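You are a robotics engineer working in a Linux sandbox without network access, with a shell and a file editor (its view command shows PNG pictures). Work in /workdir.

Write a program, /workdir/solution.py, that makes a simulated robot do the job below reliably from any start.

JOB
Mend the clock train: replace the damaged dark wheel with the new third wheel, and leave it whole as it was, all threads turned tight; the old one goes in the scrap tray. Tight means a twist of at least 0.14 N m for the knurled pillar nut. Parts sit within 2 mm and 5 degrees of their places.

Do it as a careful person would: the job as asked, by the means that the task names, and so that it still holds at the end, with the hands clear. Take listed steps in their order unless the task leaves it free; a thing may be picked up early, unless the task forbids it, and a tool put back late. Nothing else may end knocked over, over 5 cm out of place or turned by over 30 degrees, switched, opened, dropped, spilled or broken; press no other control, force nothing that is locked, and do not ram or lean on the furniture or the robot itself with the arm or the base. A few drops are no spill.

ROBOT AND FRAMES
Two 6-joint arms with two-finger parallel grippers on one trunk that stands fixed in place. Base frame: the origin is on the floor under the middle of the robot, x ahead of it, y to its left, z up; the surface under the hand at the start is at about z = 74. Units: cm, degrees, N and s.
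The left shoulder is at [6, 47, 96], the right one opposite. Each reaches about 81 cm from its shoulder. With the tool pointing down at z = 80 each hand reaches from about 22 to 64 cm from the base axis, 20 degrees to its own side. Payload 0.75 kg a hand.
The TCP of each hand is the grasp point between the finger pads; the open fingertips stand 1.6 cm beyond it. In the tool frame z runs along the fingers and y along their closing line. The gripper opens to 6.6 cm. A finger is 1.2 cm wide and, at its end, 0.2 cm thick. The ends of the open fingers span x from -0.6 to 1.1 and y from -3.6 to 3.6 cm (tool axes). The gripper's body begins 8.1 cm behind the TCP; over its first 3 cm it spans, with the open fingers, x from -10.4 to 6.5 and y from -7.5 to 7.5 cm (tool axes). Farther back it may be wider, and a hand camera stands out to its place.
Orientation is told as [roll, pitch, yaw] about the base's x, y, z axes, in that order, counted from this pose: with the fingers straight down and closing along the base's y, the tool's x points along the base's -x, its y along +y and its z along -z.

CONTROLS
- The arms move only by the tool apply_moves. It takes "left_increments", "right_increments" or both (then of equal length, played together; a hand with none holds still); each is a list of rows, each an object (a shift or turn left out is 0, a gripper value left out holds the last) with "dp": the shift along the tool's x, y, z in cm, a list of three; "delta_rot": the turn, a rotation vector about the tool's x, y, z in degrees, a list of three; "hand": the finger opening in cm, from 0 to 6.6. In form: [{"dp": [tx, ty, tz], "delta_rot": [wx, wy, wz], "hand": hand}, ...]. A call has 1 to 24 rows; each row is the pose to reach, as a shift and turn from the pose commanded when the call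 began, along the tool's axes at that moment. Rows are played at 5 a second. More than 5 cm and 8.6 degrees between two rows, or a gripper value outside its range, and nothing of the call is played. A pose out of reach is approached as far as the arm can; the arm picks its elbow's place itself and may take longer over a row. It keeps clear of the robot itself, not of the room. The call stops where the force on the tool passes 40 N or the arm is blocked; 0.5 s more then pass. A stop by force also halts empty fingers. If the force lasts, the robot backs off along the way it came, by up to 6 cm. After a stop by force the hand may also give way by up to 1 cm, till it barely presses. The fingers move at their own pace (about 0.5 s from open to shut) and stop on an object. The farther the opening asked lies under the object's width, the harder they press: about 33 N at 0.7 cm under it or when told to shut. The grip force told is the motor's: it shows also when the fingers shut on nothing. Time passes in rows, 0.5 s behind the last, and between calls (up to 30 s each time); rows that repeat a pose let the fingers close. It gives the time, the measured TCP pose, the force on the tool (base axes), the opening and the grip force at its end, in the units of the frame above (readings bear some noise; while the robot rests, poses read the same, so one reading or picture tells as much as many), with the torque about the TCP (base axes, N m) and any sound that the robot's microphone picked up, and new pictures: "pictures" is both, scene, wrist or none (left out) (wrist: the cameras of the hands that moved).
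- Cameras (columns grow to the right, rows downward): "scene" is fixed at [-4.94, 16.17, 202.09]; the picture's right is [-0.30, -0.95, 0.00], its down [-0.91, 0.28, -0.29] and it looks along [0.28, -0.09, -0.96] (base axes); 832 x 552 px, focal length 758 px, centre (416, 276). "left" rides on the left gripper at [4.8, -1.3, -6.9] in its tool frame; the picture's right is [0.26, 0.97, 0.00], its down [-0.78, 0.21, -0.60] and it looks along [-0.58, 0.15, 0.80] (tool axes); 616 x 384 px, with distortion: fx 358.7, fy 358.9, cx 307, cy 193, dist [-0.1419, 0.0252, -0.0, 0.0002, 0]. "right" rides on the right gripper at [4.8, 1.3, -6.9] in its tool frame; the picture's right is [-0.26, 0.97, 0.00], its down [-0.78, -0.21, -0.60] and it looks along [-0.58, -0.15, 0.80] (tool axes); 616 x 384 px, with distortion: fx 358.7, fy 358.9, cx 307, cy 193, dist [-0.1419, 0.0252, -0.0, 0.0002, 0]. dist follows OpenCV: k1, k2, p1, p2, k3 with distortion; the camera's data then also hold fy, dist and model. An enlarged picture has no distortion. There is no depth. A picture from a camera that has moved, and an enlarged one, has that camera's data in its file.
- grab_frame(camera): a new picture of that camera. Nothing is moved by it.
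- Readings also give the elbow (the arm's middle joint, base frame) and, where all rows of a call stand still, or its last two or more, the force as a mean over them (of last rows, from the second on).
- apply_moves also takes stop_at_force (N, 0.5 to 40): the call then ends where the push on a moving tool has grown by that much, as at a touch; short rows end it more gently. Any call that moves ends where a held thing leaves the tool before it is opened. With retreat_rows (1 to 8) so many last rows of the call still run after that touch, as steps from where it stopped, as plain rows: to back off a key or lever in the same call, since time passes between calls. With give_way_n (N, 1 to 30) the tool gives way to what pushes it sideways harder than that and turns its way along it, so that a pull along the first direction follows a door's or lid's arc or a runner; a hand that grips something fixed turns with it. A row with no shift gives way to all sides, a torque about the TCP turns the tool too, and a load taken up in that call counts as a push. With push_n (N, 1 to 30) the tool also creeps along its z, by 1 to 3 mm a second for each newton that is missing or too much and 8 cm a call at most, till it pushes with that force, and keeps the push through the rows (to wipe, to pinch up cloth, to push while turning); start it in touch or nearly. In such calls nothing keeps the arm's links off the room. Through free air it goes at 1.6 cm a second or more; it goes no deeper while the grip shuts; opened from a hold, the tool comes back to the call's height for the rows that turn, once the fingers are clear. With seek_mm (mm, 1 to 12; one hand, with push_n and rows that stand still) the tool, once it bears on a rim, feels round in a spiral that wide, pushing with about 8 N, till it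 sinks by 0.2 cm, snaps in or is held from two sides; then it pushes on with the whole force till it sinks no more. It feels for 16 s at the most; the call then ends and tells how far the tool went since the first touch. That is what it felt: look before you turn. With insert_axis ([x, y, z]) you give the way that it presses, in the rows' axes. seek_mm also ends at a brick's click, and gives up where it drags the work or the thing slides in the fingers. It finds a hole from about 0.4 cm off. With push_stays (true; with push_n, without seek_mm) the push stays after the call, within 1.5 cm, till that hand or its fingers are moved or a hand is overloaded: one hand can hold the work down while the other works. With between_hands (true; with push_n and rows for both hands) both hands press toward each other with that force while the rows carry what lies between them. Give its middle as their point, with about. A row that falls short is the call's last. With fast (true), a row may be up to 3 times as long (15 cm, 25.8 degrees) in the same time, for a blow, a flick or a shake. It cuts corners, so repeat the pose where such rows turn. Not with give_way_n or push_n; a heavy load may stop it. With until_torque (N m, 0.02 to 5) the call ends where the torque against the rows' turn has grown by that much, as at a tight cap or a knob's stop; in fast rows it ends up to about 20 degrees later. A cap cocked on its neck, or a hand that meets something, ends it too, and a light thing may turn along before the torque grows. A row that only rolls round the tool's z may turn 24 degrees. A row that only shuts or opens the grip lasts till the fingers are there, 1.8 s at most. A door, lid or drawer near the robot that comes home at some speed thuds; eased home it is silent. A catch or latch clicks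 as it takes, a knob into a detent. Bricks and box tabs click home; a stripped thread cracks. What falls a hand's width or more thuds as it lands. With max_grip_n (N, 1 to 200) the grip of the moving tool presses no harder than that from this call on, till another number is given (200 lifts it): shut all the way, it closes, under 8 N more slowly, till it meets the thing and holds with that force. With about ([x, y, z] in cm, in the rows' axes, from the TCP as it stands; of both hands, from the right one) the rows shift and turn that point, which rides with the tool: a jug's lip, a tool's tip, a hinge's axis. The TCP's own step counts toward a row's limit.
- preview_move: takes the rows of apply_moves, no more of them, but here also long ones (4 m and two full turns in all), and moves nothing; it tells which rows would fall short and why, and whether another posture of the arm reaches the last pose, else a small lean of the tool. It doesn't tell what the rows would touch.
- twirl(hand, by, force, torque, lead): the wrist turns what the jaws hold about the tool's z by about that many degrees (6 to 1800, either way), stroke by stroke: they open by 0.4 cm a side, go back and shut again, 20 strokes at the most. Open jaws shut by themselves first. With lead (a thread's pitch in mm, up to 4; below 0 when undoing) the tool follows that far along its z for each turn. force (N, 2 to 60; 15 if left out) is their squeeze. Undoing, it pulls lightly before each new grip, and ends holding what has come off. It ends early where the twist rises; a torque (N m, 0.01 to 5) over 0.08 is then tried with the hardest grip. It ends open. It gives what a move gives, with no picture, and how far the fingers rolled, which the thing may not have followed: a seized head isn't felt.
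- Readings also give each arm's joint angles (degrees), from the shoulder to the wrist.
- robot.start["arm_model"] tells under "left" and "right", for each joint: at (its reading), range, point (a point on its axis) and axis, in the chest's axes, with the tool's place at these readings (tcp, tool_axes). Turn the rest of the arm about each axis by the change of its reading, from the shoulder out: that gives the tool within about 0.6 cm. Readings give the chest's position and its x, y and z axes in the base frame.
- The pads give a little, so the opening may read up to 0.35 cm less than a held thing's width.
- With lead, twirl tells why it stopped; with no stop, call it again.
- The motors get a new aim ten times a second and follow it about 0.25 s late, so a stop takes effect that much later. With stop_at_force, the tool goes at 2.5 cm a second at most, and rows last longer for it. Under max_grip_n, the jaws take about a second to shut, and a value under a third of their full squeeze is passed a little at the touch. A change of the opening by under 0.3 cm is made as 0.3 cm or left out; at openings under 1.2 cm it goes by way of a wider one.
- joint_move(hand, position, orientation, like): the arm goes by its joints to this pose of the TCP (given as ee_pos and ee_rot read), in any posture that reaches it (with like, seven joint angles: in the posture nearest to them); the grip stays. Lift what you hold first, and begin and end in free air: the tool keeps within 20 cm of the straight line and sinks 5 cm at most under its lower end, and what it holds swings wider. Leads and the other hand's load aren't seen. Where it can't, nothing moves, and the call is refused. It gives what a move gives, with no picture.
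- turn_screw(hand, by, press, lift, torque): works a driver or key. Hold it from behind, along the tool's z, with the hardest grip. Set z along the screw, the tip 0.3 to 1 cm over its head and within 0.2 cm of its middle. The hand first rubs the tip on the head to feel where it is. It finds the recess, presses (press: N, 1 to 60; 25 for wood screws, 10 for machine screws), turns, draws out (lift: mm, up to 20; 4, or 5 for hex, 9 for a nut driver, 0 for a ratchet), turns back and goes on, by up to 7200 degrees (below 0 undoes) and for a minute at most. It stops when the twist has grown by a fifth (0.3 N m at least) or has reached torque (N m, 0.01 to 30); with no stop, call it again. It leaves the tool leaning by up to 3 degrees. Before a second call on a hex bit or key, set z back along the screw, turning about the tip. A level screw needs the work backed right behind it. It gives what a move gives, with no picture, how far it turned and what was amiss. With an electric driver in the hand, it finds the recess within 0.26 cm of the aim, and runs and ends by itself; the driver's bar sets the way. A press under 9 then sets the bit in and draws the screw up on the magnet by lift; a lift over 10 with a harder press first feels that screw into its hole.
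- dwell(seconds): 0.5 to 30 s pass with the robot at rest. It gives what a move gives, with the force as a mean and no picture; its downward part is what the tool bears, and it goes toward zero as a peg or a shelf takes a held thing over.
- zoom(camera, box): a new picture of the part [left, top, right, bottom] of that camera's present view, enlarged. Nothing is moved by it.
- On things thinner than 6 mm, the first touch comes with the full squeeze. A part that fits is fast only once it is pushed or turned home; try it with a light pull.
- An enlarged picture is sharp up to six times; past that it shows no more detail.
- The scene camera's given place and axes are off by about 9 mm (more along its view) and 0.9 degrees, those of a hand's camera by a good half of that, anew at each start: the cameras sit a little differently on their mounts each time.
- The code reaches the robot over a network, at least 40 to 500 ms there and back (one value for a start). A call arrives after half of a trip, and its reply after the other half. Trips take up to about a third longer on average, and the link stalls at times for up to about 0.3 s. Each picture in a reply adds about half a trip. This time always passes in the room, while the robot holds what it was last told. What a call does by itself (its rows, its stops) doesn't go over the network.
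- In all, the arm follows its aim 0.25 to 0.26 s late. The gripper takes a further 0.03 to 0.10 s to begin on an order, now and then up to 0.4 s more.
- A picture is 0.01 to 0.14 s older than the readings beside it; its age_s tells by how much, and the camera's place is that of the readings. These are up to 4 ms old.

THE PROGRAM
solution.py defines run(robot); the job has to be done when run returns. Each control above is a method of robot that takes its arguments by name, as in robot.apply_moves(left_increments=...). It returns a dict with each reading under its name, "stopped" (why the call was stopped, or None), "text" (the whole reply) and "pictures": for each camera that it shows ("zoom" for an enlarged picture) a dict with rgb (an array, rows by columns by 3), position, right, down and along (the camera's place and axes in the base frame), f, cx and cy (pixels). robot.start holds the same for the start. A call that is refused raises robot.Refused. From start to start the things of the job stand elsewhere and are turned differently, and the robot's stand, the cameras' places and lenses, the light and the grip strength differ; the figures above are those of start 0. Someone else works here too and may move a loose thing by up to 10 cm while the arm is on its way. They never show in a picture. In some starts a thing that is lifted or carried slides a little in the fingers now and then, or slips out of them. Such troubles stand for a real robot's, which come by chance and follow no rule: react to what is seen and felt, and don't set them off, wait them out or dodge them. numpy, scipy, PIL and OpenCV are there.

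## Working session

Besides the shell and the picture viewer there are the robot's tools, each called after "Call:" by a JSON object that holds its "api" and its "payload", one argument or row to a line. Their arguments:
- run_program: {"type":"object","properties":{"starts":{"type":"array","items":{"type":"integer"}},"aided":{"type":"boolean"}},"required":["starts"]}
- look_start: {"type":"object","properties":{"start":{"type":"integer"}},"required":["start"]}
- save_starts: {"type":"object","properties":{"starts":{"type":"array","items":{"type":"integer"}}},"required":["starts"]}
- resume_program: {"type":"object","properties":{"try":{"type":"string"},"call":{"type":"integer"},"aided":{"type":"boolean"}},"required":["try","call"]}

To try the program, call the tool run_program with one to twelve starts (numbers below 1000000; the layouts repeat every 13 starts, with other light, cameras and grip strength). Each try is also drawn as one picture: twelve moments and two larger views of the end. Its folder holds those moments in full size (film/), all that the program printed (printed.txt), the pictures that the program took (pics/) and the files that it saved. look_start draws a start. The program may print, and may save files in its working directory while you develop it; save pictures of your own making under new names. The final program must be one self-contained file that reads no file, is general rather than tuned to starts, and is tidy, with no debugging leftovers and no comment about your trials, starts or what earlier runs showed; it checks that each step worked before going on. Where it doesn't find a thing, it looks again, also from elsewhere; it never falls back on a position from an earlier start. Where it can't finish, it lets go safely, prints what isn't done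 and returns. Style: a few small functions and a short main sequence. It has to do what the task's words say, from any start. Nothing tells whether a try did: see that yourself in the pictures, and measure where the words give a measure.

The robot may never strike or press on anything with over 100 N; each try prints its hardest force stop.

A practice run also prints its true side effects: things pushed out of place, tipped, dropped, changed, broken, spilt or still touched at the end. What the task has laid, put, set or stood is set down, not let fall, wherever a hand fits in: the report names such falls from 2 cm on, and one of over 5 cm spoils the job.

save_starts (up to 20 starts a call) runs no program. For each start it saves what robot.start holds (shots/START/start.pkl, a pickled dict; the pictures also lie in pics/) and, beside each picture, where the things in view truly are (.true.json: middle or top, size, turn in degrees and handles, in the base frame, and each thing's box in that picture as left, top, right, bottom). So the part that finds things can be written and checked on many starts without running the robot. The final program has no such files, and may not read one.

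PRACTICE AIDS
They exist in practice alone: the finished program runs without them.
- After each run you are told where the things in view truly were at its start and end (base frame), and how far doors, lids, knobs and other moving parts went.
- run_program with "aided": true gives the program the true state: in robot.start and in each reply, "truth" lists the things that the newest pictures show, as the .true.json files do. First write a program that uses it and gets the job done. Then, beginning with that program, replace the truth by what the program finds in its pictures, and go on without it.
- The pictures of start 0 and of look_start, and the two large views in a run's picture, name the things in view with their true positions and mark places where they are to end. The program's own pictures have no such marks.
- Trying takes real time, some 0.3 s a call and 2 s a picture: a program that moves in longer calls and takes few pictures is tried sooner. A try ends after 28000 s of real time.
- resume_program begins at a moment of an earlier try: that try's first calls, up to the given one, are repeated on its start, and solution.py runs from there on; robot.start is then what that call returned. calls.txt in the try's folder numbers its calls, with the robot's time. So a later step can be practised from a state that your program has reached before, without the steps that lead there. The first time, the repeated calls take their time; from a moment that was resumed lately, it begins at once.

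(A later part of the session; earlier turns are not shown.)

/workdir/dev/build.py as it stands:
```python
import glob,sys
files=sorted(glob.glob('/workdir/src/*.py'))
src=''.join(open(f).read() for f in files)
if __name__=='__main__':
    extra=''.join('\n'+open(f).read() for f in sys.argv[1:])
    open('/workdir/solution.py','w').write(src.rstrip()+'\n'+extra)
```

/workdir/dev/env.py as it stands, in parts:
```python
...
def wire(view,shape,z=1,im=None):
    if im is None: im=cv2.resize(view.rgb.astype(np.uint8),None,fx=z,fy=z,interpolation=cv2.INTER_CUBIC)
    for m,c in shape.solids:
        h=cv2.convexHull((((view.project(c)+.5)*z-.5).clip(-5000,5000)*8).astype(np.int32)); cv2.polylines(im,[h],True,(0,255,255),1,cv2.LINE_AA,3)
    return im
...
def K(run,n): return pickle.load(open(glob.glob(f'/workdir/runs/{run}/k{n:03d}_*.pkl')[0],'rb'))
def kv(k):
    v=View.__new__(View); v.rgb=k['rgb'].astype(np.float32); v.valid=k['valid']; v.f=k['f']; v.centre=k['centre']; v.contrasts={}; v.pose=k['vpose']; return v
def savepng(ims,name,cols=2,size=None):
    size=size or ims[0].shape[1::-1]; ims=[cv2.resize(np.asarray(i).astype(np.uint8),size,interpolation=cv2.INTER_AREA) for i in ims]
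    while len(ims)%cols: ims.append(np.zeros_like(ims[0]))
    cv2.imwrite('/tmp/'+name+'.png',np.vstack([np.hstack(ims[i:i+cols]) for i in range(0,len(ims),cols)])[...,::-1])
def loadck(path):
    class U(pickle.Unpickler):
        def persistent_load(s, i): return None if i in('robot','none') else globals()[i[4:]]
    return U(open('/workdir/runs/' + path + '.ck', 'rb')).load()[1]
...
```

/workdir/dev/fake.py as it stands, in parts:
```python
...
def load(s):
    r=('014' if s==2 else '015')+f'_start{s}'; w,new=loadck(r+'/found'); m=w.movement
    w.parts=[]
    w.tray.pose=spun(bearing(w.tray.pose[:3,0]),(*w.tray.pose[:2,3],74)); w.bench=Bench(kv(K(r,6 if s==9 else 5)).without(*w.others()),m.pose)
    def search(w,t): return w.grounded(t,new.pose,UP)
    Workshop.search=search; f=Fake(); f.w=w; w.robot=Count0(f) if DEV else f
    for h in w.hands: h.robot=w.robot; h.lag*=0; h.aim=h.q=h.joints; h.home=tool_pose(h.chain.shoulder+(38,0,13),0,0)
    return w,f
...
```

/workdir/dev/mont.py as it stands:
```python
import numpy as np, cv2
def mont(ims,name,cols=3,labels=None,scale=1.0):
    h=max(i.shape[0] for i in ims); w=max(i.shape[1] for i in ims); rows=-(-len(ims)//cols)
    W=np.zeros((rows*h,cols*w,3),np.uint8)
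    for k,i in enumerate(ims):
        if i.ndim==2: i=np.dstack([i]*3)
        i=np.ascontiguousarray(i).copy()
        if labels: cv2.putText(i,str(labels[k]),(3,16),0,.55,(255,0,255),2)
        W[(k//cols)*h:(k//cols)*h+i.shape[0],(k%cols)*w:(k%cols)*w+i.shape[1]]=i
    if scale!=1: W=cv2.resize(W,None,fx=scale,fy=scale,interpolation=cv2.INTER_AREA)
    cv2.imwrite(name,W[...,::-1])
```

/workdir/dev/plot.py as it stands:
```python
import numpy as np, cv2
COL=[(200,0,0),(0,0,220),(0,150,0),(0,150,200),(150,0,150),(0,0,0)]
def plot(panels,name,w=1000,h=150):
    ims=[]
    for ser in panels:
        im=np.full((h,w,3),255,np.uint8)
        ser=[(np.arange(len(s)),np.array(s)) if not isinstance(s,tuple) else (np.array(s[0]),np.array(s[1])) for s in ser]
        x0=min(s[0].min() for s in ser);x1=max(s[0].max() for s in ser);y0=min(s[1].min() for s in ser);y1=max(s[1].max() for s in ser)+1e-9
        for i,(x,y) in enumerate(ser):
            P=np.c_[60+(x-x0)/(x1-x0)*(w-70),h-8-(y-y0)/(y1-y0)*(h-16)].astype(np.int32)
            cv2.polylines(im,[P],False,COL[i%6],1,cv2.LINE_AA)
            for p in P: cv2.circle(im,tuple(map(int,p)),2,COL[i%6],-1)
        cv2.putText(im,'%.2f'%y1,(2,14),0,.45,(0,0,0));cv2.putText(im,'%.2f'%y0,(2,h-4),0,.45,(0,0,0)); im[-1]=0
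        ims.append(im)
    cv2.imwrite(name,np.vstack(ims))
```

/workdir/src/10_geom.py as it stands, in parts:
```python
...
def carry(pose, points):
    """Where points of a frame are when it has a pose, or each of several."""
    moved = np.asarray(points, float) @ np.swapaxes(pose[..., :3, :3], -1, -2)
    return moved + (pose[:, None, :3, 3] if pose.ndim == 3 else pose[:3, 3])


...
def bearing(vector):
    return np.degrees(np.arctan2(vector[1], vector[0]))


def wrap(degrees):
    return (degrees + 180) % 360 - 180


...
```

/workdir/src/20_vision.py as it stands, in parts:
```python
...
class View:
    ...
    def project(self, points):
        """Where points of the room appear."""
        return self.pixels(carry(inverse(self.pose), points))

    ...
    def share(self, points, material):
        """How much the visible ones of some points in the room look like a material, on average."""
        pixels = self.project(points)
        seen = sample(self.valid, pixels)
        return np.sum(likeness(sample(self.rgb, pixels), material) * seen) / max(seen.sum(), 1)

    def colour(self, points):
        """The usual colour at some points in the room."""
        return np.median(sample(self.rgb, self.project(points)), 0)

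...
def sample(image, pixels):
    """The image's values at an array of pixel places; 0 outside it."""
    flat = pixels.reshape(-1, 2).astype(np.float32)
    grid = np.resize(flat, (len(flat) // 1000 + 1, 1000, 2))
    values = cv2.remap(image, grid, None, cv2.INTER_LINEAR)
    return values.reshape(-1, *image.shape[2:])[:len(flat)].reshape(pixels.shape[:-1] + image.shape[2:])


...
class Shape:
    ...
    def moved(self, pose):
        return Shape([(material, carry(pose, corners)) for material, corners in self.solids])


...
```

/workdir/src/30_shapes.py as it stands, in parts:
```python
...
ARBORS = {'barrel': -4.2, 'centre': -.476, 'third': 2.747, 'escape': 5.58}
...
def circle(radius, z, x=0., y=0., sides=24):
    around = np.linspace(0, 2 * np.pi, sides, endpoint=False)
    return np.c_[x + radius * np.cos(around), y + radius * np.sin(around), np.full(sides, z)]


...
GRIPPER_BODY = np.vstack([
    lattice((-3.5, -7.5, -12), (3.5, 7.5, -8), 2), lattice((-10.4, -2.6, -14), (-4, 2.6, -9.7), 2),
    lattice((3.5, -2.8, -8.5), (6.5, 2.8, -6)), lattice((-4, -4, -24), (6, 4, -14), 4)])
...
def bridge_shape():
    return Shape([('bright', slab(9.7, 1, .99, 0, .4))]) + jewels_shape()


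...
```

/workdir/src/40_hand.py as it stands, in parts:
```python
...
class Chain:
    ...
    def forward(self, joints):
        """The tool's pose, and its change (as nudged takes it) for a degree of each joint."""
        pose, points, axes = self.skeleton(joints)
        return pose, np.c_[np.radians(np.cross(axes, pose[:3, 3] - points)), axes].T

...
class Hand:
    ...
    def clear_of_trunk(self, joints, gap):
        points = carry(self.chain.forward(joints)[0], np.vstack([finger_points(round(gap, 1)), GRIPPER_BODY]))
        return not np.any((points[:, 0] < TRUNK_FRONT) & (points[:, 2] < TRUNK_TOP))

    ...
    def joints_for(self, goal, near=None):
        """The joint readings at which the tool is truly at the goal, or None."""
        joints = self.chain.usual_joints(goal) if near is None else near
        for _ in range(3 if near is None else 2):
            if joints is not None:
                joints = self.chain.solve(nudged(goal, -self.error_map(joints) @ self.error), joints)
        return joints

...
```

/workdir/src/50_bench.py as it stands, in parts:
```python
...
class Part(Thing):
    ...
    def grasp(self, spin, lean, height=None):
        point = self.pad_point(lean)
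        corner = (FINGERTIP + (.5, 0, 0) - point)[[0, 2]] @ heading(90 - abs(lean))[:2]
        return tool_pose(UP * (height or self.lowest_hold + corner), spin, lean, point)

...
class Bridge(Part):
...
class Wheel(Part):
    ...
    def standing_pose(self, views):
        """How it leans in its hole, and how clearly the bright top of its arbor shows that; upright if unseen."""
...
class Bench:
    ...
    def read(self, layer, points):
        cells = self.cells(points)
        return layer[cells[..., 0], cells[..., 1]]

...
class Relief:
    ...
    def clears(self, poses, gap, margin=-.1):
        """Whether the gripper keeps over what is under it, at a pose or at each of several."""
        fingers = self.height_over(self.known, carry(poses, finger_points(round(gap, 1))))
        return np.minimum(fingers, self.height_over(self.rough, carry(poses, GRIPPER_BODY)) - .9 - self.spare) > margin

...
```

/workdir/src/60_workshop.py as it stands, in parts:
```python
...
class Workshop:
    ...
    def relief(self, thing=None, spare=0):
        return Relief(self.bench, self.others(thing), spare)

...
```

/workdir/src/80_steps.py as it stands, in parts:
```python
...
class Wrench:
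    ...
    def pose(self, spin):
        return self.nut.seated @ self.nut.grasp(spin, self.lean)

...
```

```bash
cd /workdir; awk '/== fit train/{p=1} p' runs/056_start169/log.txt | grep -v "settle\|stay" | head -62 | cut -c1-175; grep -A8 "== take_out train" runs/056_start169/log.txt | cut -c1-150 | grep rest; grep "spot.*bridge" runs/056_start169/log.txt | head -2
```

```text
== fit train bridge t 486.4 08:41
  stands escape wheel 1.1 0.96
  stands new wheel 1.1 0.96
  train k69
  stands centre wheel 1.1 0.96
  sight k70 l t 496.6 True [-0.02  0.03  0.16  0.17  0.02  0.03] sup 1.00 n 157 sd [0.07 0.11 0.06]
  spot k71 train bridge False [24.14  3.1  74.41] az -89 tilt 0 sup 0.47 n 102 cpu 0.4
  sight k72 l t 499.3 True [-0.03  0.    0.    0.03  0.06 -0.02] sup 0.93 n 252 sd [0.08 0.1  0.07]
  spot k73 train bridge True [24.18  1.27 74.64] az 91 tilt 0 sup 0.81 n 83 cpu 0.3
 DRAG train bridge right [24.17  1.16 74.2 ] [3. 0. 0.]
  sight k74 r t 511.3 False [-0.  0.  0.  0.  0.  0.] sup 1.00 n 8 sd [0.08 0.19 0.16]
  spot k75 train bridge False [23.74  1.33 73.55] az 90 tilt 0 sup 0.58 n 154 cpu 0.5
  sight k76 r t 514.0 False [-0.  0.  0.  0.  0.  0.] sup 0.00 n 0 sd [0.17 0.19 0.17]
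  spot k77 train bridge False [24.09  3.28 74.11] az -90 tilt 0 sup 0.57 n 174 cpu 0.4
  sight k78 r t 517.3 True [ 0.08 -0.02  0.1   0.1  -0.12 -0.21] sup 0.97 n 124 sd [0.09 0.15 0.09]
  spot k79 train bridge True [24.22  1.16 74.24] az 91 tilt 0 sup 0.72 n 146 cpu 0.4
  spot k80 train bridge False [25.84  3.66 73.96] az -81 tilt 0 sup 0.59 n 193 cpu 0.5
  spot k81 train bridge True [25.34  6.85 73.86] az -81 tilt 0 sup 0.97 n 320 cpu 0.6
   dragged [ 1.1   5.65 -0.  ]
 DRAG train bridge left [25.27  6.81 74.2 ] [ 1.5 -2.6  0. ]
  sight k82 l t 549.2 True [-0.02 -0.12 -0.12 -0.39  0.04 -0.19] sup 0.97 n 167 sd [0.08 0.09 0.09]
  spot k83 train bridge True [25.31  6.86 74.25] az -81 tilt 1 sup 0.78 n 297 cpu 0.5
  spot k84 train bridge True [26.56  4.54 73.88] az -81 tilt 0 sup 1.00 n 329 cpu 0.6
   dragged [ 1.22 -2.3   0.  ]
  rest r spare 1.25 [27.   2.  74.2] tool tilt 12 slack 11.2 cpu 0.0
  sight k85 r t 576.9 True [-0.12 -0.01  0.09 -0.09  0.13  0.06] sup 0.99 n 111 sd [0.08 0.17 0.07]
  spot k86 train bridge True [26.41  4.51 74.48] az -81 tilt 0 sup 0.90 n 208 cpu 0.5
   >> heard: thud | stopped in row 8 (right hand): the held thing left the tool
Trying again: the train bridge slipped out of the fingers.
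  spot k87 first pillar nut True [25.46 27.4  74.72] az 0 tilt 0 sup 0.88 n 42 cpu 0.1
  spot k88 second pillar nut True [ 25.44 -12.89  74.77] az -0 tilt 0 sup 0.94 n 47 cpu 0.1
  spot k89 damaged wheel True [ 35.38 -16.28  75.89] az -60 tilt 61 sup 0.72 n 92 cpu 0.7
  spot k90 train bridge False [24.72  2.64 73.93] az -91 tilt 0 sup 0.81 n 268 cpu 0.6
  spot k91 train bridge False [24.67  0.36 73.94] az 89 tilt 0 sup 0.57 n 190 cpu 0.6
  spot k92 train bridge False [24.76  4.07 73.93] az 89 tilt 0 sup 0.60 n 199 cpu 0.6
  spot k93 train bridge False [24.63 -1.09 73.93] az -91 tilt 0 sup 0.47 n 158 cpu 0.6
  spot k94 train bridge False [24.96 12.42 73.92] az -91 tilt 0 sup 0.30 n 100 cpu 0.6
  spot k95 train bridge False [24.5  -5.69 74.04] az 89 tilt 0 sup 0.42 n 137 cpu 0.5
  spot k96 train bridge False [24.48 -7.14 74.01] az -91 tilt 0 sup 0.32 n 101 cpu 0.5
  spot k97 train bridge False [24.53  2.59 74.34] az -91 tilt 0 sup 0.56 n 135 cpu 0.4
  spot k98 train bridge False [24.52  2.53 74.28] az -91 tilt 0 sup 0.53 n 114 cpu 0.4
  spot k99 train bridge False [51.77 -4.08 74.68] az 79 tilt 0 sup 0.22 n 50 cpu 0.4
  spot k100 train bridge False [51.69 -4.12 74.08] az 78 tilt 0 sup 0.23 n 52 cpu 0.4
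  spot k101 train bridge False [24.72  2.7  74.41] az -91 tilt 0 sup 0.65 n 141 cpu 0.4
  spot k102 train bridge False [24.56 -3.33 74.41] az -91 tilt 0 sup 0.38 n 86 cpu 0.4
  spot k103 train bridge False [66.37 12.6  74.33] az -101 tilt 0 sup 0.26 n 48 cpu 0.5
  spot k104 train bridge False [63.72 25.81 74.57] az 165 tilt 0 sup 0.30 n 67 cpu 0.4
  spot k105 train bridge False [ 64.26 -13.15  74.24] az 17 tilt 0 sup 0.03 n 4 cpu 0.4
  spot k106 train bridge False [ 51.46 -26.68  74.08] az -180 tilt 0 sup 0.04 n 7 cpu 0.4
  spot k107 train bridge False [ 62.17 -33.64  74.17] az 124 tilt 0 sup 0.16 n 17 cpu 0.5
  spot k108 train bridge False [ 57.41 -26.23  74.43] az 124 tilt 0 sup 0.25 n 29 cpu 0.4
  spot k109 train bridge False [55.94 12.87 74.27] az 70 tilt 0 sup 0.29 n 69 cpu 0.5
  spot k110 train bridge False [57.44 17.67 74.08] az 70 tilt 0 sup 0.33 n 72 cpu 0.5
  sight k111 l t 686.2 True [ 0.11 -0.05 -0.1   0.21 -0.26  0.12] sup 0.55 n 239 sd [0.03 0.04 0.03]
  sight k112 l t 695.0 True [-0.01 -0.05  0.    0.15 -0.08  0.03] sup 0.54 n 234 sd [0.03 0.04 0.03]
  sight k113 l t 702.8 True [ 0.   -0.   -0.01  0.01 -0.05  0.05] sup 0.55 n 239 sd [0.03 0.04 0.03]
  sight k114 l t 712.4 True [ 0.01 -0.02 -0.    0.05 -0.01 -0.01] sup 0.54 n 233 sd [0.04 0.04 0.03]
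  sight k115 l t 720.1 True [-0.   -0.03  0.    0.03 -0.01 -0.02] sup 0.56 n 241 sd [0.03 0.04 0.03]
  sight k116 l t 727.5 True [-0.   -0.03  0.02  0.04 -0.03  0.02] sup 0.57 n 243 sd [0.03 0.04 0.03]
  sight k117 l t 734.9 True [ 0.    0.   -0.02  0.11  0.04  0.02] sup 0.57 n 245 sd [0.03 0.04 0.03]
Trying again: the train bridge could not be picked up.
  spot k118 first pillar nut True [25.46 27.4  74.72] az 0 tilt 0 sup 0.88 n 42 cpu 0.1
  rest l spare 1.25 [27.   2.  74.2] tool tilt 0 slack 10.7 cpu 0.0
  rest l spare 1.25 [27.   2.  74.6] tool tilt 1 slack 10.9 cpu 0.0
  spot k20 train bridge True [27.09  1.81 74.63] az -90 tilt 1 sup 0.80 n 197 cpu 0.4
  spot k71 train bridge False [24.14  3.1  74.41] az -89 tilt 0 sup 0.47 n 102 cpu 0.4
```

```bash
cd /workdir; python3 - <<'E'
exec(open('/workdir/dev/env.py').read())
ims=[]
for n in (73,81,86,90,97,101):
    k=K('056_start169',n); v=kv(k); ims.append(wire(v,bridge_shape().moved(k['fitpose'])))
    print(n,[(t['centre'],t['yaw'],t['tilt']) for t in k['truth'] if 'bridge' in t['name']])
savepng(ims,'a',2,(760,480))
E
```

```text
73 [([24.4, 6.1, 74.2], -89.0, 0)]
81 [([25.5, 6.7, 74.2], -81.0, 0)]
86 [([26.7, 4.4, 74.2], -81.0, 0)]
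90 [([24.9, 2.5, 74.2], -91.0, 180)]
97 [([24.9, 2.5, 74.2], -91.0, 180)]
101 [([24.9, 2.5, 74.2], -91.0, 180)]
```

View /tmp/a.png

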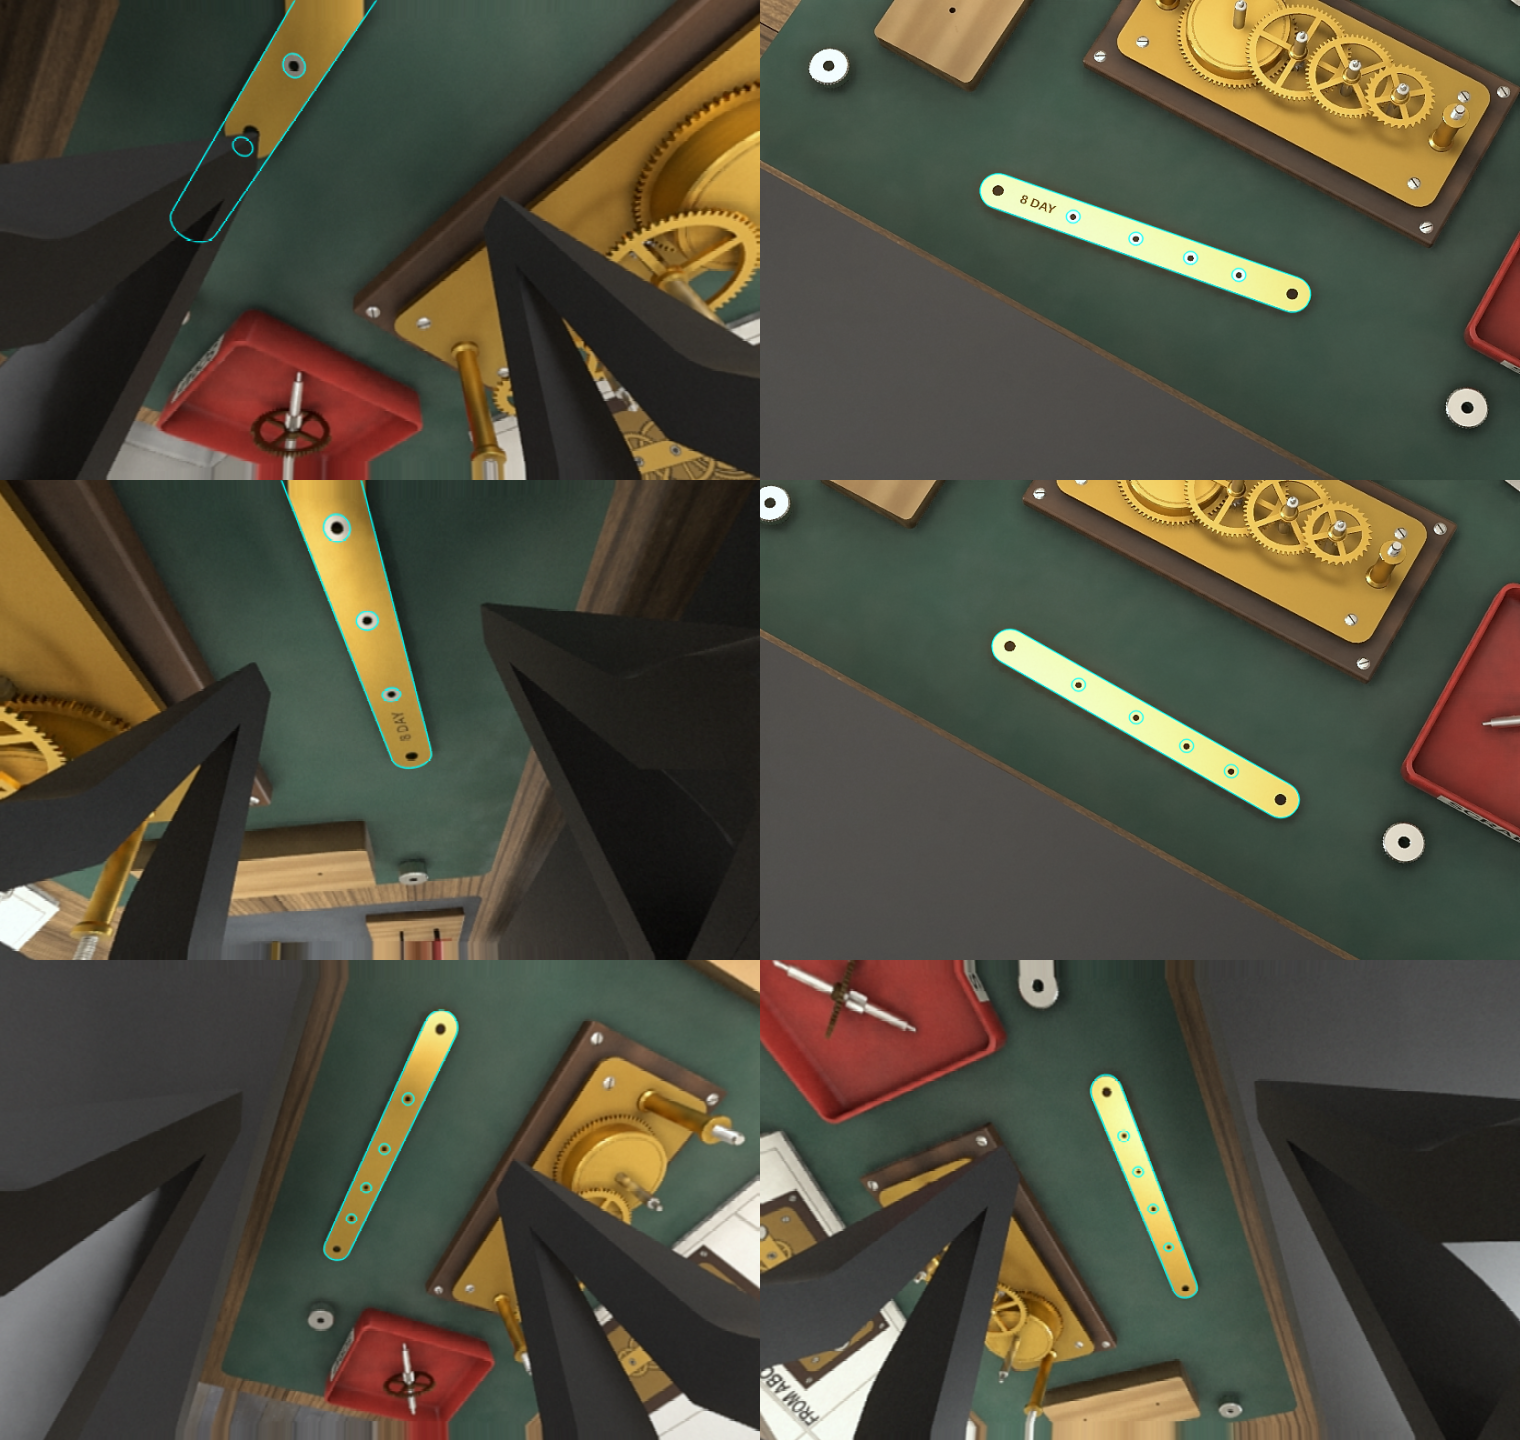

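```bash
cd /workdir; grep -E "rest|spot" <(awk '/== take_out escape/{p=1} /== scrap/{p=0} p' runs/056_start205/log.txt) | cut -c1-150; awk '/== fit new/{p=1} /== fit train/{p=0} p' runs/056_start205/log.txt | grep -v "settle\|stay\|sight\|stands\|train k" | cut -c1-170
```

```text
  rest r spare 1.25 None  cpu 0.1
  rest r spare 1.25 None  cpu 0.1
  rest r spare 1.25 None  cpu 0.1
  rest r spare 0.5 [ 25.5  -16.    75.24] tool tilt 43 slack 7.3 cpu 0.1
  rest r spare 1.25 None  cpu 0.1
  rest r spare 0.5 [ 25.5  -17.5   75.24] tool tilt 41 slack 9.4 cpu 0.1
  spot k28 escape wheel True [ 26.56 -19.39  74.93] az 13 tilt 73 sup 0.78 n 95 cpu 0.7
== fit new wheel t 623.2 08:44
  rest l spare 1.25 [43.5  3.5 75.8] tool tilt 0 slack 2.3 cpu 0.1
  spot k40 new wheel True [50.13 -1.01 76.13] az 44 tilt 60 sup 0.87 n 138 cpu 0.7
  gauge True [ 0.11 -0.04 -0.24  0.18  0.24 -0.42] at [ 4.52 -0.04  3.48] sup 0.84 n 127 tilt 60.2 err(tool) [ 0.12 -0.03  0.31] tilt 59
  rest l spare 1.25 [43.5  3.5 75.8] tool tilt 1 slack 2.7 cpu 0.1
  spot k44 new wheel True [43.37  3.45 76.17] az -124 tilt 62 sup 0.85 n 126 cpu 0.7
  spot k46 new wheel True [43.32  3.31 75.63] az -125 tilt 60 sup 0.84 n 147 cpu 0.8
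  spot k48 new wheel True [43.34  3.28 75.79] az -125 tilt 61 sup 0.84 n 148 cpu 0.8
  gauge True [ 0.02  0.03 -0.16 -0.29 -1.27  0.19] at [2.37 0.03 5.4 ] sup 0.86 n 132 tilt 59.3 err(tool) [0.05 0.02 0.28] tilt 59
CHECKPOINT held5 call 335 t 710.1
  gauge True [-0.02 -0.01  0.05  0.11 -0.07  0.09] at [2.35 0.02 5.45] sup 0.81 n 124 tilt 0.2 err(tool) [0.05 0.03 0.26] tilt 1
  gauge False [0. 0. 0. 0. 0. 0.] at [2.35 0.02 5.45] sup 0.19 n 28 tilt 0.1 err(tool) [0.09 0.   0.14] tilt 0
 PECK k53 aim [0. 0. 0.] is [ 0.01 -0.03  0.18] rise 0.18 err(tool) [0.1  0.01 0.15] tilt 0
  left k54 [('esc', 70), ('dam', 60)]
CHECKPOINT fit5 call 355 t 745.5
== fit escape wheel t 745.5 08:47
 DRAG escape wheel right [ 26.59 -19.24  75.31] [-2.3   1.93  0.  ]
  spot k57 escape wheel True [ 26.53 -19.29  75.27] az 16 tilt 73 sup 0.79 n 103 cpu 0.7
  spot k58 escape wheel True [ 23.68 -17.82  75.34] az 15 tilt 73 sup 0.88 n 101 cpu 0.7
   dragged [-2.91  1.41  0.  ]
  rest r spare 1.25 None  cpu 0.1
  rest r spare 1.25 None  cpu 0.1
  rest r spare 1.25 None  cpu 0.1
  rest r spare 1.25 None  cpu 0.1
  rest r spare 1.25 None  cpu 0.1
  rest r spare 1.25 None  cpu 0.0
  rest l spare 1.25 None  cpu 0.1
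  rest l spare 1.25 None  cpu 0.1
  rest r spare 0.5 [ 25.5  -16.    75.24] tool tilt 5 slack 23.3 cpu 0.1
  spot k60 escape wheel True [ 23.71 -17.94  75.32] az 15 tilt 73 sup 0.87 n 107 cpu 0.7
   >> stopped in row 10 (right hand): the held thing left the tool
Trying again: the escape wheel slipped out of the fingers.
  spot k61 first pillar nut True [39.33 -1.94 74.83] az 0 tilt 0 sup 0.78 n 38 cpu 0.1
  spot k62 second pillar nut True [ 41.79 -32.39  74.87] az -0 tilt 0 sup 0.90 n 43 cpu 0.1
  spot k63 train bridge True [37.45 -8.69 74.01] az -150 tilt 1 sup 1.00 n 328 cpu 0.6
  spot k64 damaged wheel True [ 33.73 -24.49  75.58] az 91 tilt 62 sup 0.70 n 109 cpu 0.6
  spot k65 escape wheel True [ 25.63 -16.63  75.02] az 47 tilt 73 sup 0.73 n 83 cpu 0.7
  spot k68 escape wheel True [ 25.62 -16.68  75.02] az 47 tilt 72 sup 0.85 n 139 cpu 0.8
  gauge True [ 0.   -0.01  0.14 -0.15  0.37  0.12] at [ 3.19 -0.01  6.06] sup 0.85 n 117 tilt 73.2 err(tool) [ 0.14  0.1  -0.03] tilt 71
CHECKPOINT held3 call 410 t 847.8
   >> stopped in row 4 (right hand): the held thing left the tool
Trying again: the escape wheel slipped out of the fingers.
  spot k70 first pillar nut True [39.35 -1.94 74.8 ] az 0 tilt 0 sup 0.78 n 38 cpu 0.1
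  spot k71 second pillar nut True [ 41.78 -32.36  74.87] az -0 tilt 0 sup 0.73 n 35 cpu 0.1
  spot k72 train bridge True [37.45 -8.69 74.01] az -150 tilt 1 sup 1.00 n 329 cpu 0.6
  spot k73 damaged wheel True [ 33.71 -24.46  75.68] az 91 tilt 62 sup 0.71 n 111 cpu 0.6
  spot k74 escape wheel True [ 25.33 -17.86  74.94] az -154 tilt 57 sup 0.63 n 83 cpu 0.7
  rest r spare 1.25 None  cpu 0.0
  rest r spare 1.25 None  cpu 0.0
  rest r spare 1.25 None  cpu 0.0
  rest r spare 1.25 None  cpu 0.1
  rest r spare 1.25 None  cpu 0.1
  rest r spare 1.25 None  cpu 0.0
  rest r spare 1.25 None  cpu 0.1
  rest r spare 1.25 None  cpu 0.0
  rest l spare 1.25 None  cpu 0.1
  rest r spare 0.5 None  cpu 0.1
  rest r spare 0.5 None  cpu 0.1
  rest r spare 0.5 None  cpu 0.1
  rest r spare 0.5 [ 25.5  -16.    75.24] tool tilt 5 slack 23.3 cpu 0.1
  spot k77 escape wheel False [ 23.63 -19.    74.3 ] az 36 tilt 58 sup 0.63 n 57 cpu 0.6
  spot k79 escape wheel False [ 25.04 -17.6   75.73] az -127 tilt 129 sup 0.81 n 29 cpu 0.5
  spot k81 escape wheel True [ 23.85 -19.05  74.66] az 48 tilt 57 sup 0.71 n 95 cpu 0.6
  rest r spare 1.25 None  cpu 0.1
  rest r spare 1.25 None  cpu 0.1
  rest r spare 1.25 None  cpu 0.1
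  rest r spare 1.25 None  cpu 0.1
  rest r spare 1.25 None  cpu 0.0
  rest r spare 1.25 None  cpu 0.1
  rest r spare 1.25 None  cpu 0.1
  rest l spare 1.25 None  cpu 0.0
  rest l spare 1.25 None  cpu 0.0
  rest r spare 1.25 None  cpu 0.1
  rest l spare 1.25 None  cpu 0.0
  rest l spare 1.25 None  cpu 0.0
  rest l spare 1.25 None  cpu 0.0
  rest l spare 1.25 None  cpu 0.0
  rest r spare 1.25 None  cpu 0.1
  rest r spare 1.25 None  cpu 0.0
  rest r spare 0.5 [ 25.5  -16.    75.24] tool tilt 10 slack 18.0 cpu 0.1
  spot k83 escape wheel True [ 25.23 -17.75  75.8 ] az -136 tilt 127 sup 0.67 n 98 cpu 0.6
  rest r spare 1.25 None  cpu 0.0
  rest r spare 1.25 None  cpu 0.0
  rest r spare 1.25 None  cpu 0.0
  rest r spare 1.25 None  cpu 0.0
  rest r spare 0.5 None  cpu 0.1
  rest r spare 0.5 None  cpu 0.1
  rest r spare 0.5 None  cpu 0.1
  rest r spare 0.5 None  cpu 0.1
  rest r spare 0 [ 25.5  -16.51  75.64] tool tilt 30 slack 13.3 cpu 0.0
  spot k85 escape wheel True [ 25.02 -17.8   76.47] az -136 tilt 127 sup 0.72 n 73 cpu 0.7
  gauge True [-0.08 -0.06  0.14 -0.03  1.19  0.13] at [-1.07 -0.06  0.72] sup 0.78 n 84 tilt 89.1 err(tool) [-0.16  0.01 -0.17] tilt 91
  rest r spare 1.25 None  cpu 0.0
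  rest r spare 0.5 None  cpu 0.1
  rest r spare 0 [ 25.5  -16.51  75.64] tool tilt 29 slack 13.7 cpu 0.0
  spot k89 escape wheel True [ 25.37 -15.37  75.27] az -88 tilt 72 sup 0.81 n 118 cpu 0.6
  spot k91 escape wheel True [ 25.29 -15.53  75.01] az -89 tilt 72 sup 0.72 n 112 cpu 0.7
  gauge True [-0.04 -0.01  0.23  0.08  0.79  0.2 ] at [ 3.08 -0.01  6.14] sup 0.65 n 88 tilt 73.0 err(tool) [0.34 0.15 0.02] tilt 71
CHECKPOINT held3 call 464 t 956.1
  gauge True [-0.04 -0.    0.09 -0.18 -0.73  0.11] at [ 3.05 -0.02  6.23] sup 0.72 n 98 tilt 0.4 err(tool) [ 0.07  0.04 -0.07] tilt 3
  gauge False [0. 0. 0. 0. 0. 0.] at [ 3.05 -0.02  6.23] sup 0.33 n 41 tilt 0.2 err(tool) [ 0.09  0.06 -0.09] tilt 3
 PECK k96 aim [0. 0. 0.] is [ 0.05 -0.03 -0.01] rise -0.01 err(tool) [ 0.08  0.02 -0.07] tilt 3
  left k97 [('dam', 60)]
CHECKPOINT fit3 call 486 t 988.7
```

```bash
cd /workdir; echo 168; grep "spot.*new" runs/056_start168/log.txt | head -1 | cut -c1-150; awk '/== fit new/{p=1} /== fit escape/{p=0} p' runs/056_start168/log.txt | grep -v "settle\|stay\|sight\|stands\|train k" | cut -c1-150; echo 174;  grep "spot.*bridge" runs/056_start174/log.txt | head -1 | cut -c1-150; awk '/== fit train/{p=1} /== fit second/{p=0} p' runs/056_start174/log.txt | grep -v "settle\|stay\|sight\|stands\|train k" | cut -c1-150; grep -h "left k" runs/056*/log.txt | cut -c8-120; grep -h stands runs/056*/log.txt | awk '{print $NF}' | sort -n | head -20 | tr '\n' ' '
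```

```text
168
  spot k5 new wheel True [49.55 17.59 75.98] az -1 tilt 60 sup 0.79 n 99 cpu 0.7
== fit new wheel t 350.0 08:38
  rest l spare 1.25 None  cpu 0.1
  rest l spare 1.25 None  cpu 0.1
  rest l spare 1.25 [25.5 27.5 75.8] tool tilt 0 slack 32.2 cpu 0.1
  spot k39 new wheel False [55.51 14.69 75.77] az 158 tilt 57 sup 0.11 n 16 cpu 0.8
  spot k41 new wheel False [54.49 18.4  77.21] az 53 tilt 34 sup 0.07 n 12 cpu 0.8
  spot k43 new wheel False [49.25 13.89 76.35] az -133 tilt 43 sup 0.12 n 18 cpu 0.7
  spot k45 new wheel False [55.24 14.8  75.93] az 179 tilt 59 sup 0.10 n 13 cpu 0.6
  spot k46 new wheel False [63.73 18.62 75.9 ] az 92 tilt 57 sup 0.36 n 45 cpu 0.9
  spot k47 new wheel True [50.12  9.65 75.81] az 114 tilt 60 sup 0.82 n 81 cpu 0.6
 DRAG new wheel left [50.13  9.65 75.8 ] [-0.87  4.92  0.  ]
  spot k49 new wheel True [50.    9.51 76.  ] az 113 tilt 60 sup 0.75 n 105 cpu 0.6
  spot k50 new wheel True [49.76 13.53 75.9 ] az 114 tilt 60 sup 0.87 n 131 cpu 0.7
   dragged [-0.33  3.9  -0.  ]
  rest l spare 1.25 [30.  15.5 75.8] tool tilt 0 slack 21.7 cpu 0.1
  spot k52 new wheel True [49.64 13.49 75.98] az 113 tilt 60 sup 0.79 n 146 cpu 0.7
  gauge True [ 0.06 -0.01 -0.04  0.03  1.23  0.  ] at [-3.84 -0.01  3.57] sup 0.89 n 67 tilt 58.6 err(tool) [-0.16  0.02  0.25] tilt 60
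  rest l spare 1.25 None  cpu 0.1
  rest l spare 0.5 [30.  15.5 75.8] tool tilt 1 slack 22.0 cpu 0.1
  spot k56 new wheel True [29.97 15.27 75.99] az 94 tilt 61 sup 0.81 n 151 cpu 0.7
  spot k58 new wheel True [29.97 15.22 75.77] az 94 tilt 61 sup 0.80 n 149 cpu 0.8
  gauge True [ 0.15 -0.04 -0.09  0.51  0.19 -0.09] at [ 2.33 -0.04  5.61] sup 0.72 n 115 tilt 62.0 err(tool) [ 0.16 -0.04  0.28] tilt 62
CHECKPOINT held5 call 250 t 459.1
  gauge True [ 0.07  0.01 -0.04 -0.1   0.89  0.17] at [ 2.4  -0.03  5.56] sup 0.85 n 139 tilt 1.5 err(tool) [-0.06 -0.02  0.29] tilt 1
  gauge False [0. 0. 0. 0. 0. 0.] at [ 2.4  -0.03  5.56] sup 0.15 n 25 tilt 0.4 err(tool) [-0.02 -0.01  0.33] tilt 1
 PECK k63 aim [0. 0. 0.] is [0.07 0.04 0.22] rise 0.22 err(tool) [0.06 0.03 0.22] tilt 1
  left k64 [('esc', 71), ('dam', 60)]
CHECKPOINT fit5 call 269 t 483.3
174
  spot k20 train bridge True [26.91 -1.15 74.59] az -89 tilt 1 sup 0.89 n 193 cpu 0.4
== fit train bridge t 429.3 08:40
 DRAG train bridge right [26.93 -1.02 74.2 ] [ 2.82 -1.03  0.  ]
  spot k57 train bridge True [27.05 -1.15 74.2 ] az -89 tilt 1 sup 0.71 n 251 cpu 0.5
  spot k58 train bridge True [29.01 -1.57 74.16] az -88 tilt 0 sup 1.00 n 332 cpu 0.6
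   dragged [ 2.07 -0.55  0.  ]
  rest l spare 1.25 [27.   3.5 74.2] tool tilt 0 slack 12.0 cpu 0.1
  spot k60 train bridge True [28.93 -1.53 74.4 ] az -88 tilt 1 sup 0.81 n 199 cpu 0.4
  gauge True [-0.19 -0.   -0.19 -0.06 -0.31 -0.09] at [ 0.42 -0.    1.51] sup 1.00 n 55 tilt 0.3 err(tool) [-0.03  0.03  0.18] tilt 1
  rest l spare 1.25 [27.   2.  74.3] tool tilt 0 slack 10.5 cpu 0.1
  spot k64 train bridge True [27.12  1.9  74.37] az -74 tilt 1 sup 0.80 n 194 cpu 0.4
  spot k66 train bridge True [27.11  1.75 74.42] az -74 tilt 1 sup 0.81 n 184 cpu 0.4
  gauge True [-0.12 -0.01 -0.08 -0.07 -0.86  0.08] at [ 0.41 -0.01  1.64] sup 0.97 n 67 tilt 0.6 err(tool) [-0.08 -0.1   0.1 ] tilt 0
CHECKPOINT held2 call 297 t 510.1
  gauge True [ 0.02  0.01 -0.04  0.05  0.44  0.04] at [0.42 0.   1.6 ] sup 0.75 n 51 tilt 1.0 err(tool) [ 0.02 -0.04  0.01] tilt 1
  gauge True [ 0.   -0.   -0.    0.05  0.05 -0.01] at [ 0.43 -0.    1.59] sup 0.99 n 68 tilt 0.4 err(tool) [0.01 0.04 0.04] tilt 0
 PECK k70 aim [0. 0. 0.] is [ 0.05 -0.04  0.05] rise 0.05 err(tool) [-0.04 -0.04  0.06] tilt 0
CHECKPOINT fit2 call 320 t 535.2
k57 [('esc', 71), ('dam', 60)]
k66 [('dam', 60)]
k64 [('esc', 71), ('dam', 60)]
k83 [('dam', 60)]
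k53 [('esc', 71), ('dam', 60)]
k68 [('dam', 60)]
k45 [('esc', 71), ('dam', 60)]
k56 [('dam', 60)]
k52 [('esc', 71), ('dam', 60)]
k63 [('dam', 60)]
k45 [('esc', 71), ('dam', 60)]
k54 [('dam', 60)]
k50 [('esc', 71), ('dam', 60)]
k59 [('dam', 60)]
k45 [('esc', 71), ('dam', 59)]
k54 [('dam', 59)]
k45 [('esc', 71), ('dam', 60)]
k54 [('dam', 60)]
k54 [('esc', 70), ('dam', 60)]
k97 [('dam', 60)]
k53 [('esc', 70), ('dam', 60)]
k68 [('dam', 60)]
k79 [('esc', 71), ('dam', 59)]
k88 [('dam', 59)]
0.89 0.90 0.91 0.92 0.92 0.92 0.92 0.93 0.93 0.93 0.93 0.93 0.93 0.93 0.93 0.93 0.93 0.93 0.94 0.94 
```

```bash
cd /workdir; cat > /tmp/t.py <<'E'
exec(open('/workdir/dev/env.py').read())
for d in sorted(glob.glob('/workdir/runs/056_*')):
    w=loadck(d.split('/')[-1]+'/take_out0'); out=[]
    for f in sorted(glob.glob(d+'/k*_train.pkl')):
        k=pickle.load(open(f,'rb')); v=kv(k)
        for p in (w.parts[5],w.parts[3]):
            there=p.name in k['fitted'] or p.key=='third' and 'damaged wheel' in k['fitted']
            if not there: P,c=p.standing_pose([v]); out.append('%s%.2f'%(p.key[0],c))
    print(d[-3:],np.round(v.pose[:3,3]),*out)
w=loadck('056_start174/fit3'); b=w.parts[2]; print(b.pose[:3,3])
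for h in w.hands:
  for lean in b.leans:
    for spin in b.spins:
        P=b.pose@b.grasp(spin,lean); r=w.relief(b,0); q=h.joints_for(P)
        if q is not None: print(h.side,lean,spin,r.clears(P,b.opening),q.round(),h.clear_of_trunk(q,b.opening),carry(h.chain.forward(q)[0],GRIPPER_BODY)[:,0].min().round(2))
E
python3 /tmp/t.py
```

```text
167 [-13.  14. 200.] e0.09 t0.29 e-0.00 e0.19
168 [ 12.  -3. 170.] e0.26 t0.45 e0.01 e0.33
169 [  7.  -4. 171.] e0.21 t0.35 e-0.00 e0.27
170 [  7.  -1. 168.] e0.08 t0.30 e0.00 e0.29
171 [ 29.  15. 178.] e0.04 t0.22 e0.02 e0.22
172 [ 23.  11. 169.] e0.06 t0.25 e0.01 e0.19
173 [  7.  14. 172.] e0.05 t0.23 e-0.00 e0.21
174 [  8.  -1. 173.] e0.06 t0.26 e-0.00 e0.21
175 [ 13.  -2. 170.] e0.27 t0.52 e0.02 e0.47
205 [ 12.  -2. 167.] e0.11 t0.29 e0.00 e0.21 e0.21 e0.20
208 [  7.  43. 158.] e0.91 t0.01 e0.91 e0.91
211 [ 33.  13. 167.] e0.07 t0.24 e0.01 t0.24 e0.00 e0.18
[26.93 -1.02 74.  ]
left 0 0 True [ 68.  51.  69.  -2.  59. -29.] False 18.52
left 0 180 True [ 67.  50.  71.  -2.  58. 151.] False 18.52
left 12 0 True [ 66.  44.  83.   6.  41. -36.] False 18.48
left 12 180 True [ 69.  59.  52.  -6.  78. 154.] False 18.54
left 24 0 True [ 63.  40.  95.  25.  24. -55.] False 18.45
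right 0 0 True [ 66.  45.  81.  -3.  54. 154.] False 18.61
right 0 180 True [ 67.  46.  79.  -3.  55. -26.] False 18.61
right 12 0 True [ 68.  53.  65.  -7.  72. 157.] False 18.65
right 12 180 True [ 64.  40.  92.   6.  37. -34.] False 18.58
right 24 0 True [ 70.  64.  45. -11.  93. 158.] False 18.68
right 24 180 True [ 62.  36. 102.  26.  22. -56.] False 18.57
```

```bash
cd /workdir
cat > dev/bset.py <<'E'
exec(open('/workdir/dev/env.py').read())
def cases():
    for f in sorted(glob.glob('/workdir/runs/0[3-9]*/k*_spot.pkl')):
        k=pickle.load(open(f,'rb'))
        T=[t for t in k.get('truth',[]) if t['name']=='train bridge']
        if k['name']=='train bridge' and T: yield f[14:-9],k,T[0]
if __name__=='__main__':
    out=[]
    for n,k,t in cases():
        out.append((n,k,t))
    print(len(out)); pickle.dump(out,open('/tmp/bset.pkl','wb'))
E
python3 dev/bset.py; cat > /tmp/t.py <<'E'
exec(open('/workdir/dev/env.py').read())
S=pickle.load(open('/tmp/bset.pkl','rb')); from collections import Counter; C=Counter(); Y={0:[],1:[]}
for n,k,t in S:
    v=kv(k); P=k['fitpose']; good=np.linalg.norm(P[:2,3]-t['centre'][:2])<1.6 and abs(wrap(bearing(P[:3,0])-t['yaw']))<10
    holes=[carry(P,circle(.06,.4,x)) for x in ARBORS.values()]
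    vis=[sample(v.valid,v.project(h)).min()>0 for h in holes]; dark=[v.share(h,'bright')<.5 for h in holes]
    flip=t['tilt']>150
    if all(dark) or good: C[good,flip,all(dark),sum(vis)]+=1
    if good and sum(vis)>=2:
        def yel(r): 
            c=v.colour(np.vstack([carry(P,circle(r,.4,x)) for x,s in zip(ARBORS.values(),vis) if s])); return np.log((c[1]+4)/(c[2]+4))
        Y[int(flip)].append((round(float(yel(.7)-yel(.3)),2),round(float(yel(.7)),2),n))
for k in sorted(C): print('good %d flip %d dark %d vis %d'%k,C[k])
print(sorted(Y[0])[:14]); print(sorted(Y[1])[::-1][:14],len(Y[1]))
E
python3 /tmp/t.py
```

```text
383
good 0 flip 0 dark 1 vis 1 1
good 0 flip 0 dark 1 vis 2 19
good 0 flip 0 dark 1 vis 3 55
good 0 flip 0 dark 1 vis 4 53
good 0 flip 1 dark 1 vis 2 1
good 0 flip 1 dark 1 vis 3 1
good 0 flip 1 dark 1 vis 4 15
good 1 flip 0 dark 0 vis 2 1
good 1 flip 0 dark 1 vis 2 26
good 1 flip 0 dark 1 vis 3 70
good 1 flip 0 dark 1 vis 4 20
good 1 flip 1 dark 0 vis 4 10
good 1 flip 1 dark 1 vis 3 4
[(0.29, 0.31, '056_start169/k081'), (0.36, 0.38, '056_start169/k084'), (0.39, 0.46, '039_start58/k061'), (0.4, 0.46, '039_start58/k068'), (0.48, 0.56, '056_start174/k058'), (0.65, 0.78, '031_start46/k021'), (0.66, 0.76, '039_start38/k027'), (0.68, 0.81, '039_start41/k061'), (0.69, 0.79, '056_start174/k066'), (0.69, 0.8, '043_start67/k022'), (0.69, 0.82, '030_start41/k053'), (0.69, 0.83, '056_start172/k021'), (0.69, 0.85, '030_start33/k021'), (0.7, 0.8, '039_start41/k021')]
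[(0.09, 0.85, '056_start169/k097'), (0.08, 0.84, '056_start169/k098'), (0.06, 0.81, '030_start31/k027'), (0.06, 0.81, '030_start31/k026'), (0.05, 0.54, '056_start169/k132'), (0.03, 0.87, '042_start109/k073'), (0.03, 0.57, '056_start169/k101'), (0.02, 0.84, '042_start109/k079'), (0.02, 0.83, '042_start109/k085'), (0.02, 0.68, '030_start31/k017'), (0.01, 0.84, '042_start109/k077'), (0.01, 0.38, '056_start169/k152'), (0.01, 0.38, '056_start169/k121'), (0.01, 0.38, '056_start169/k090')] 14
```

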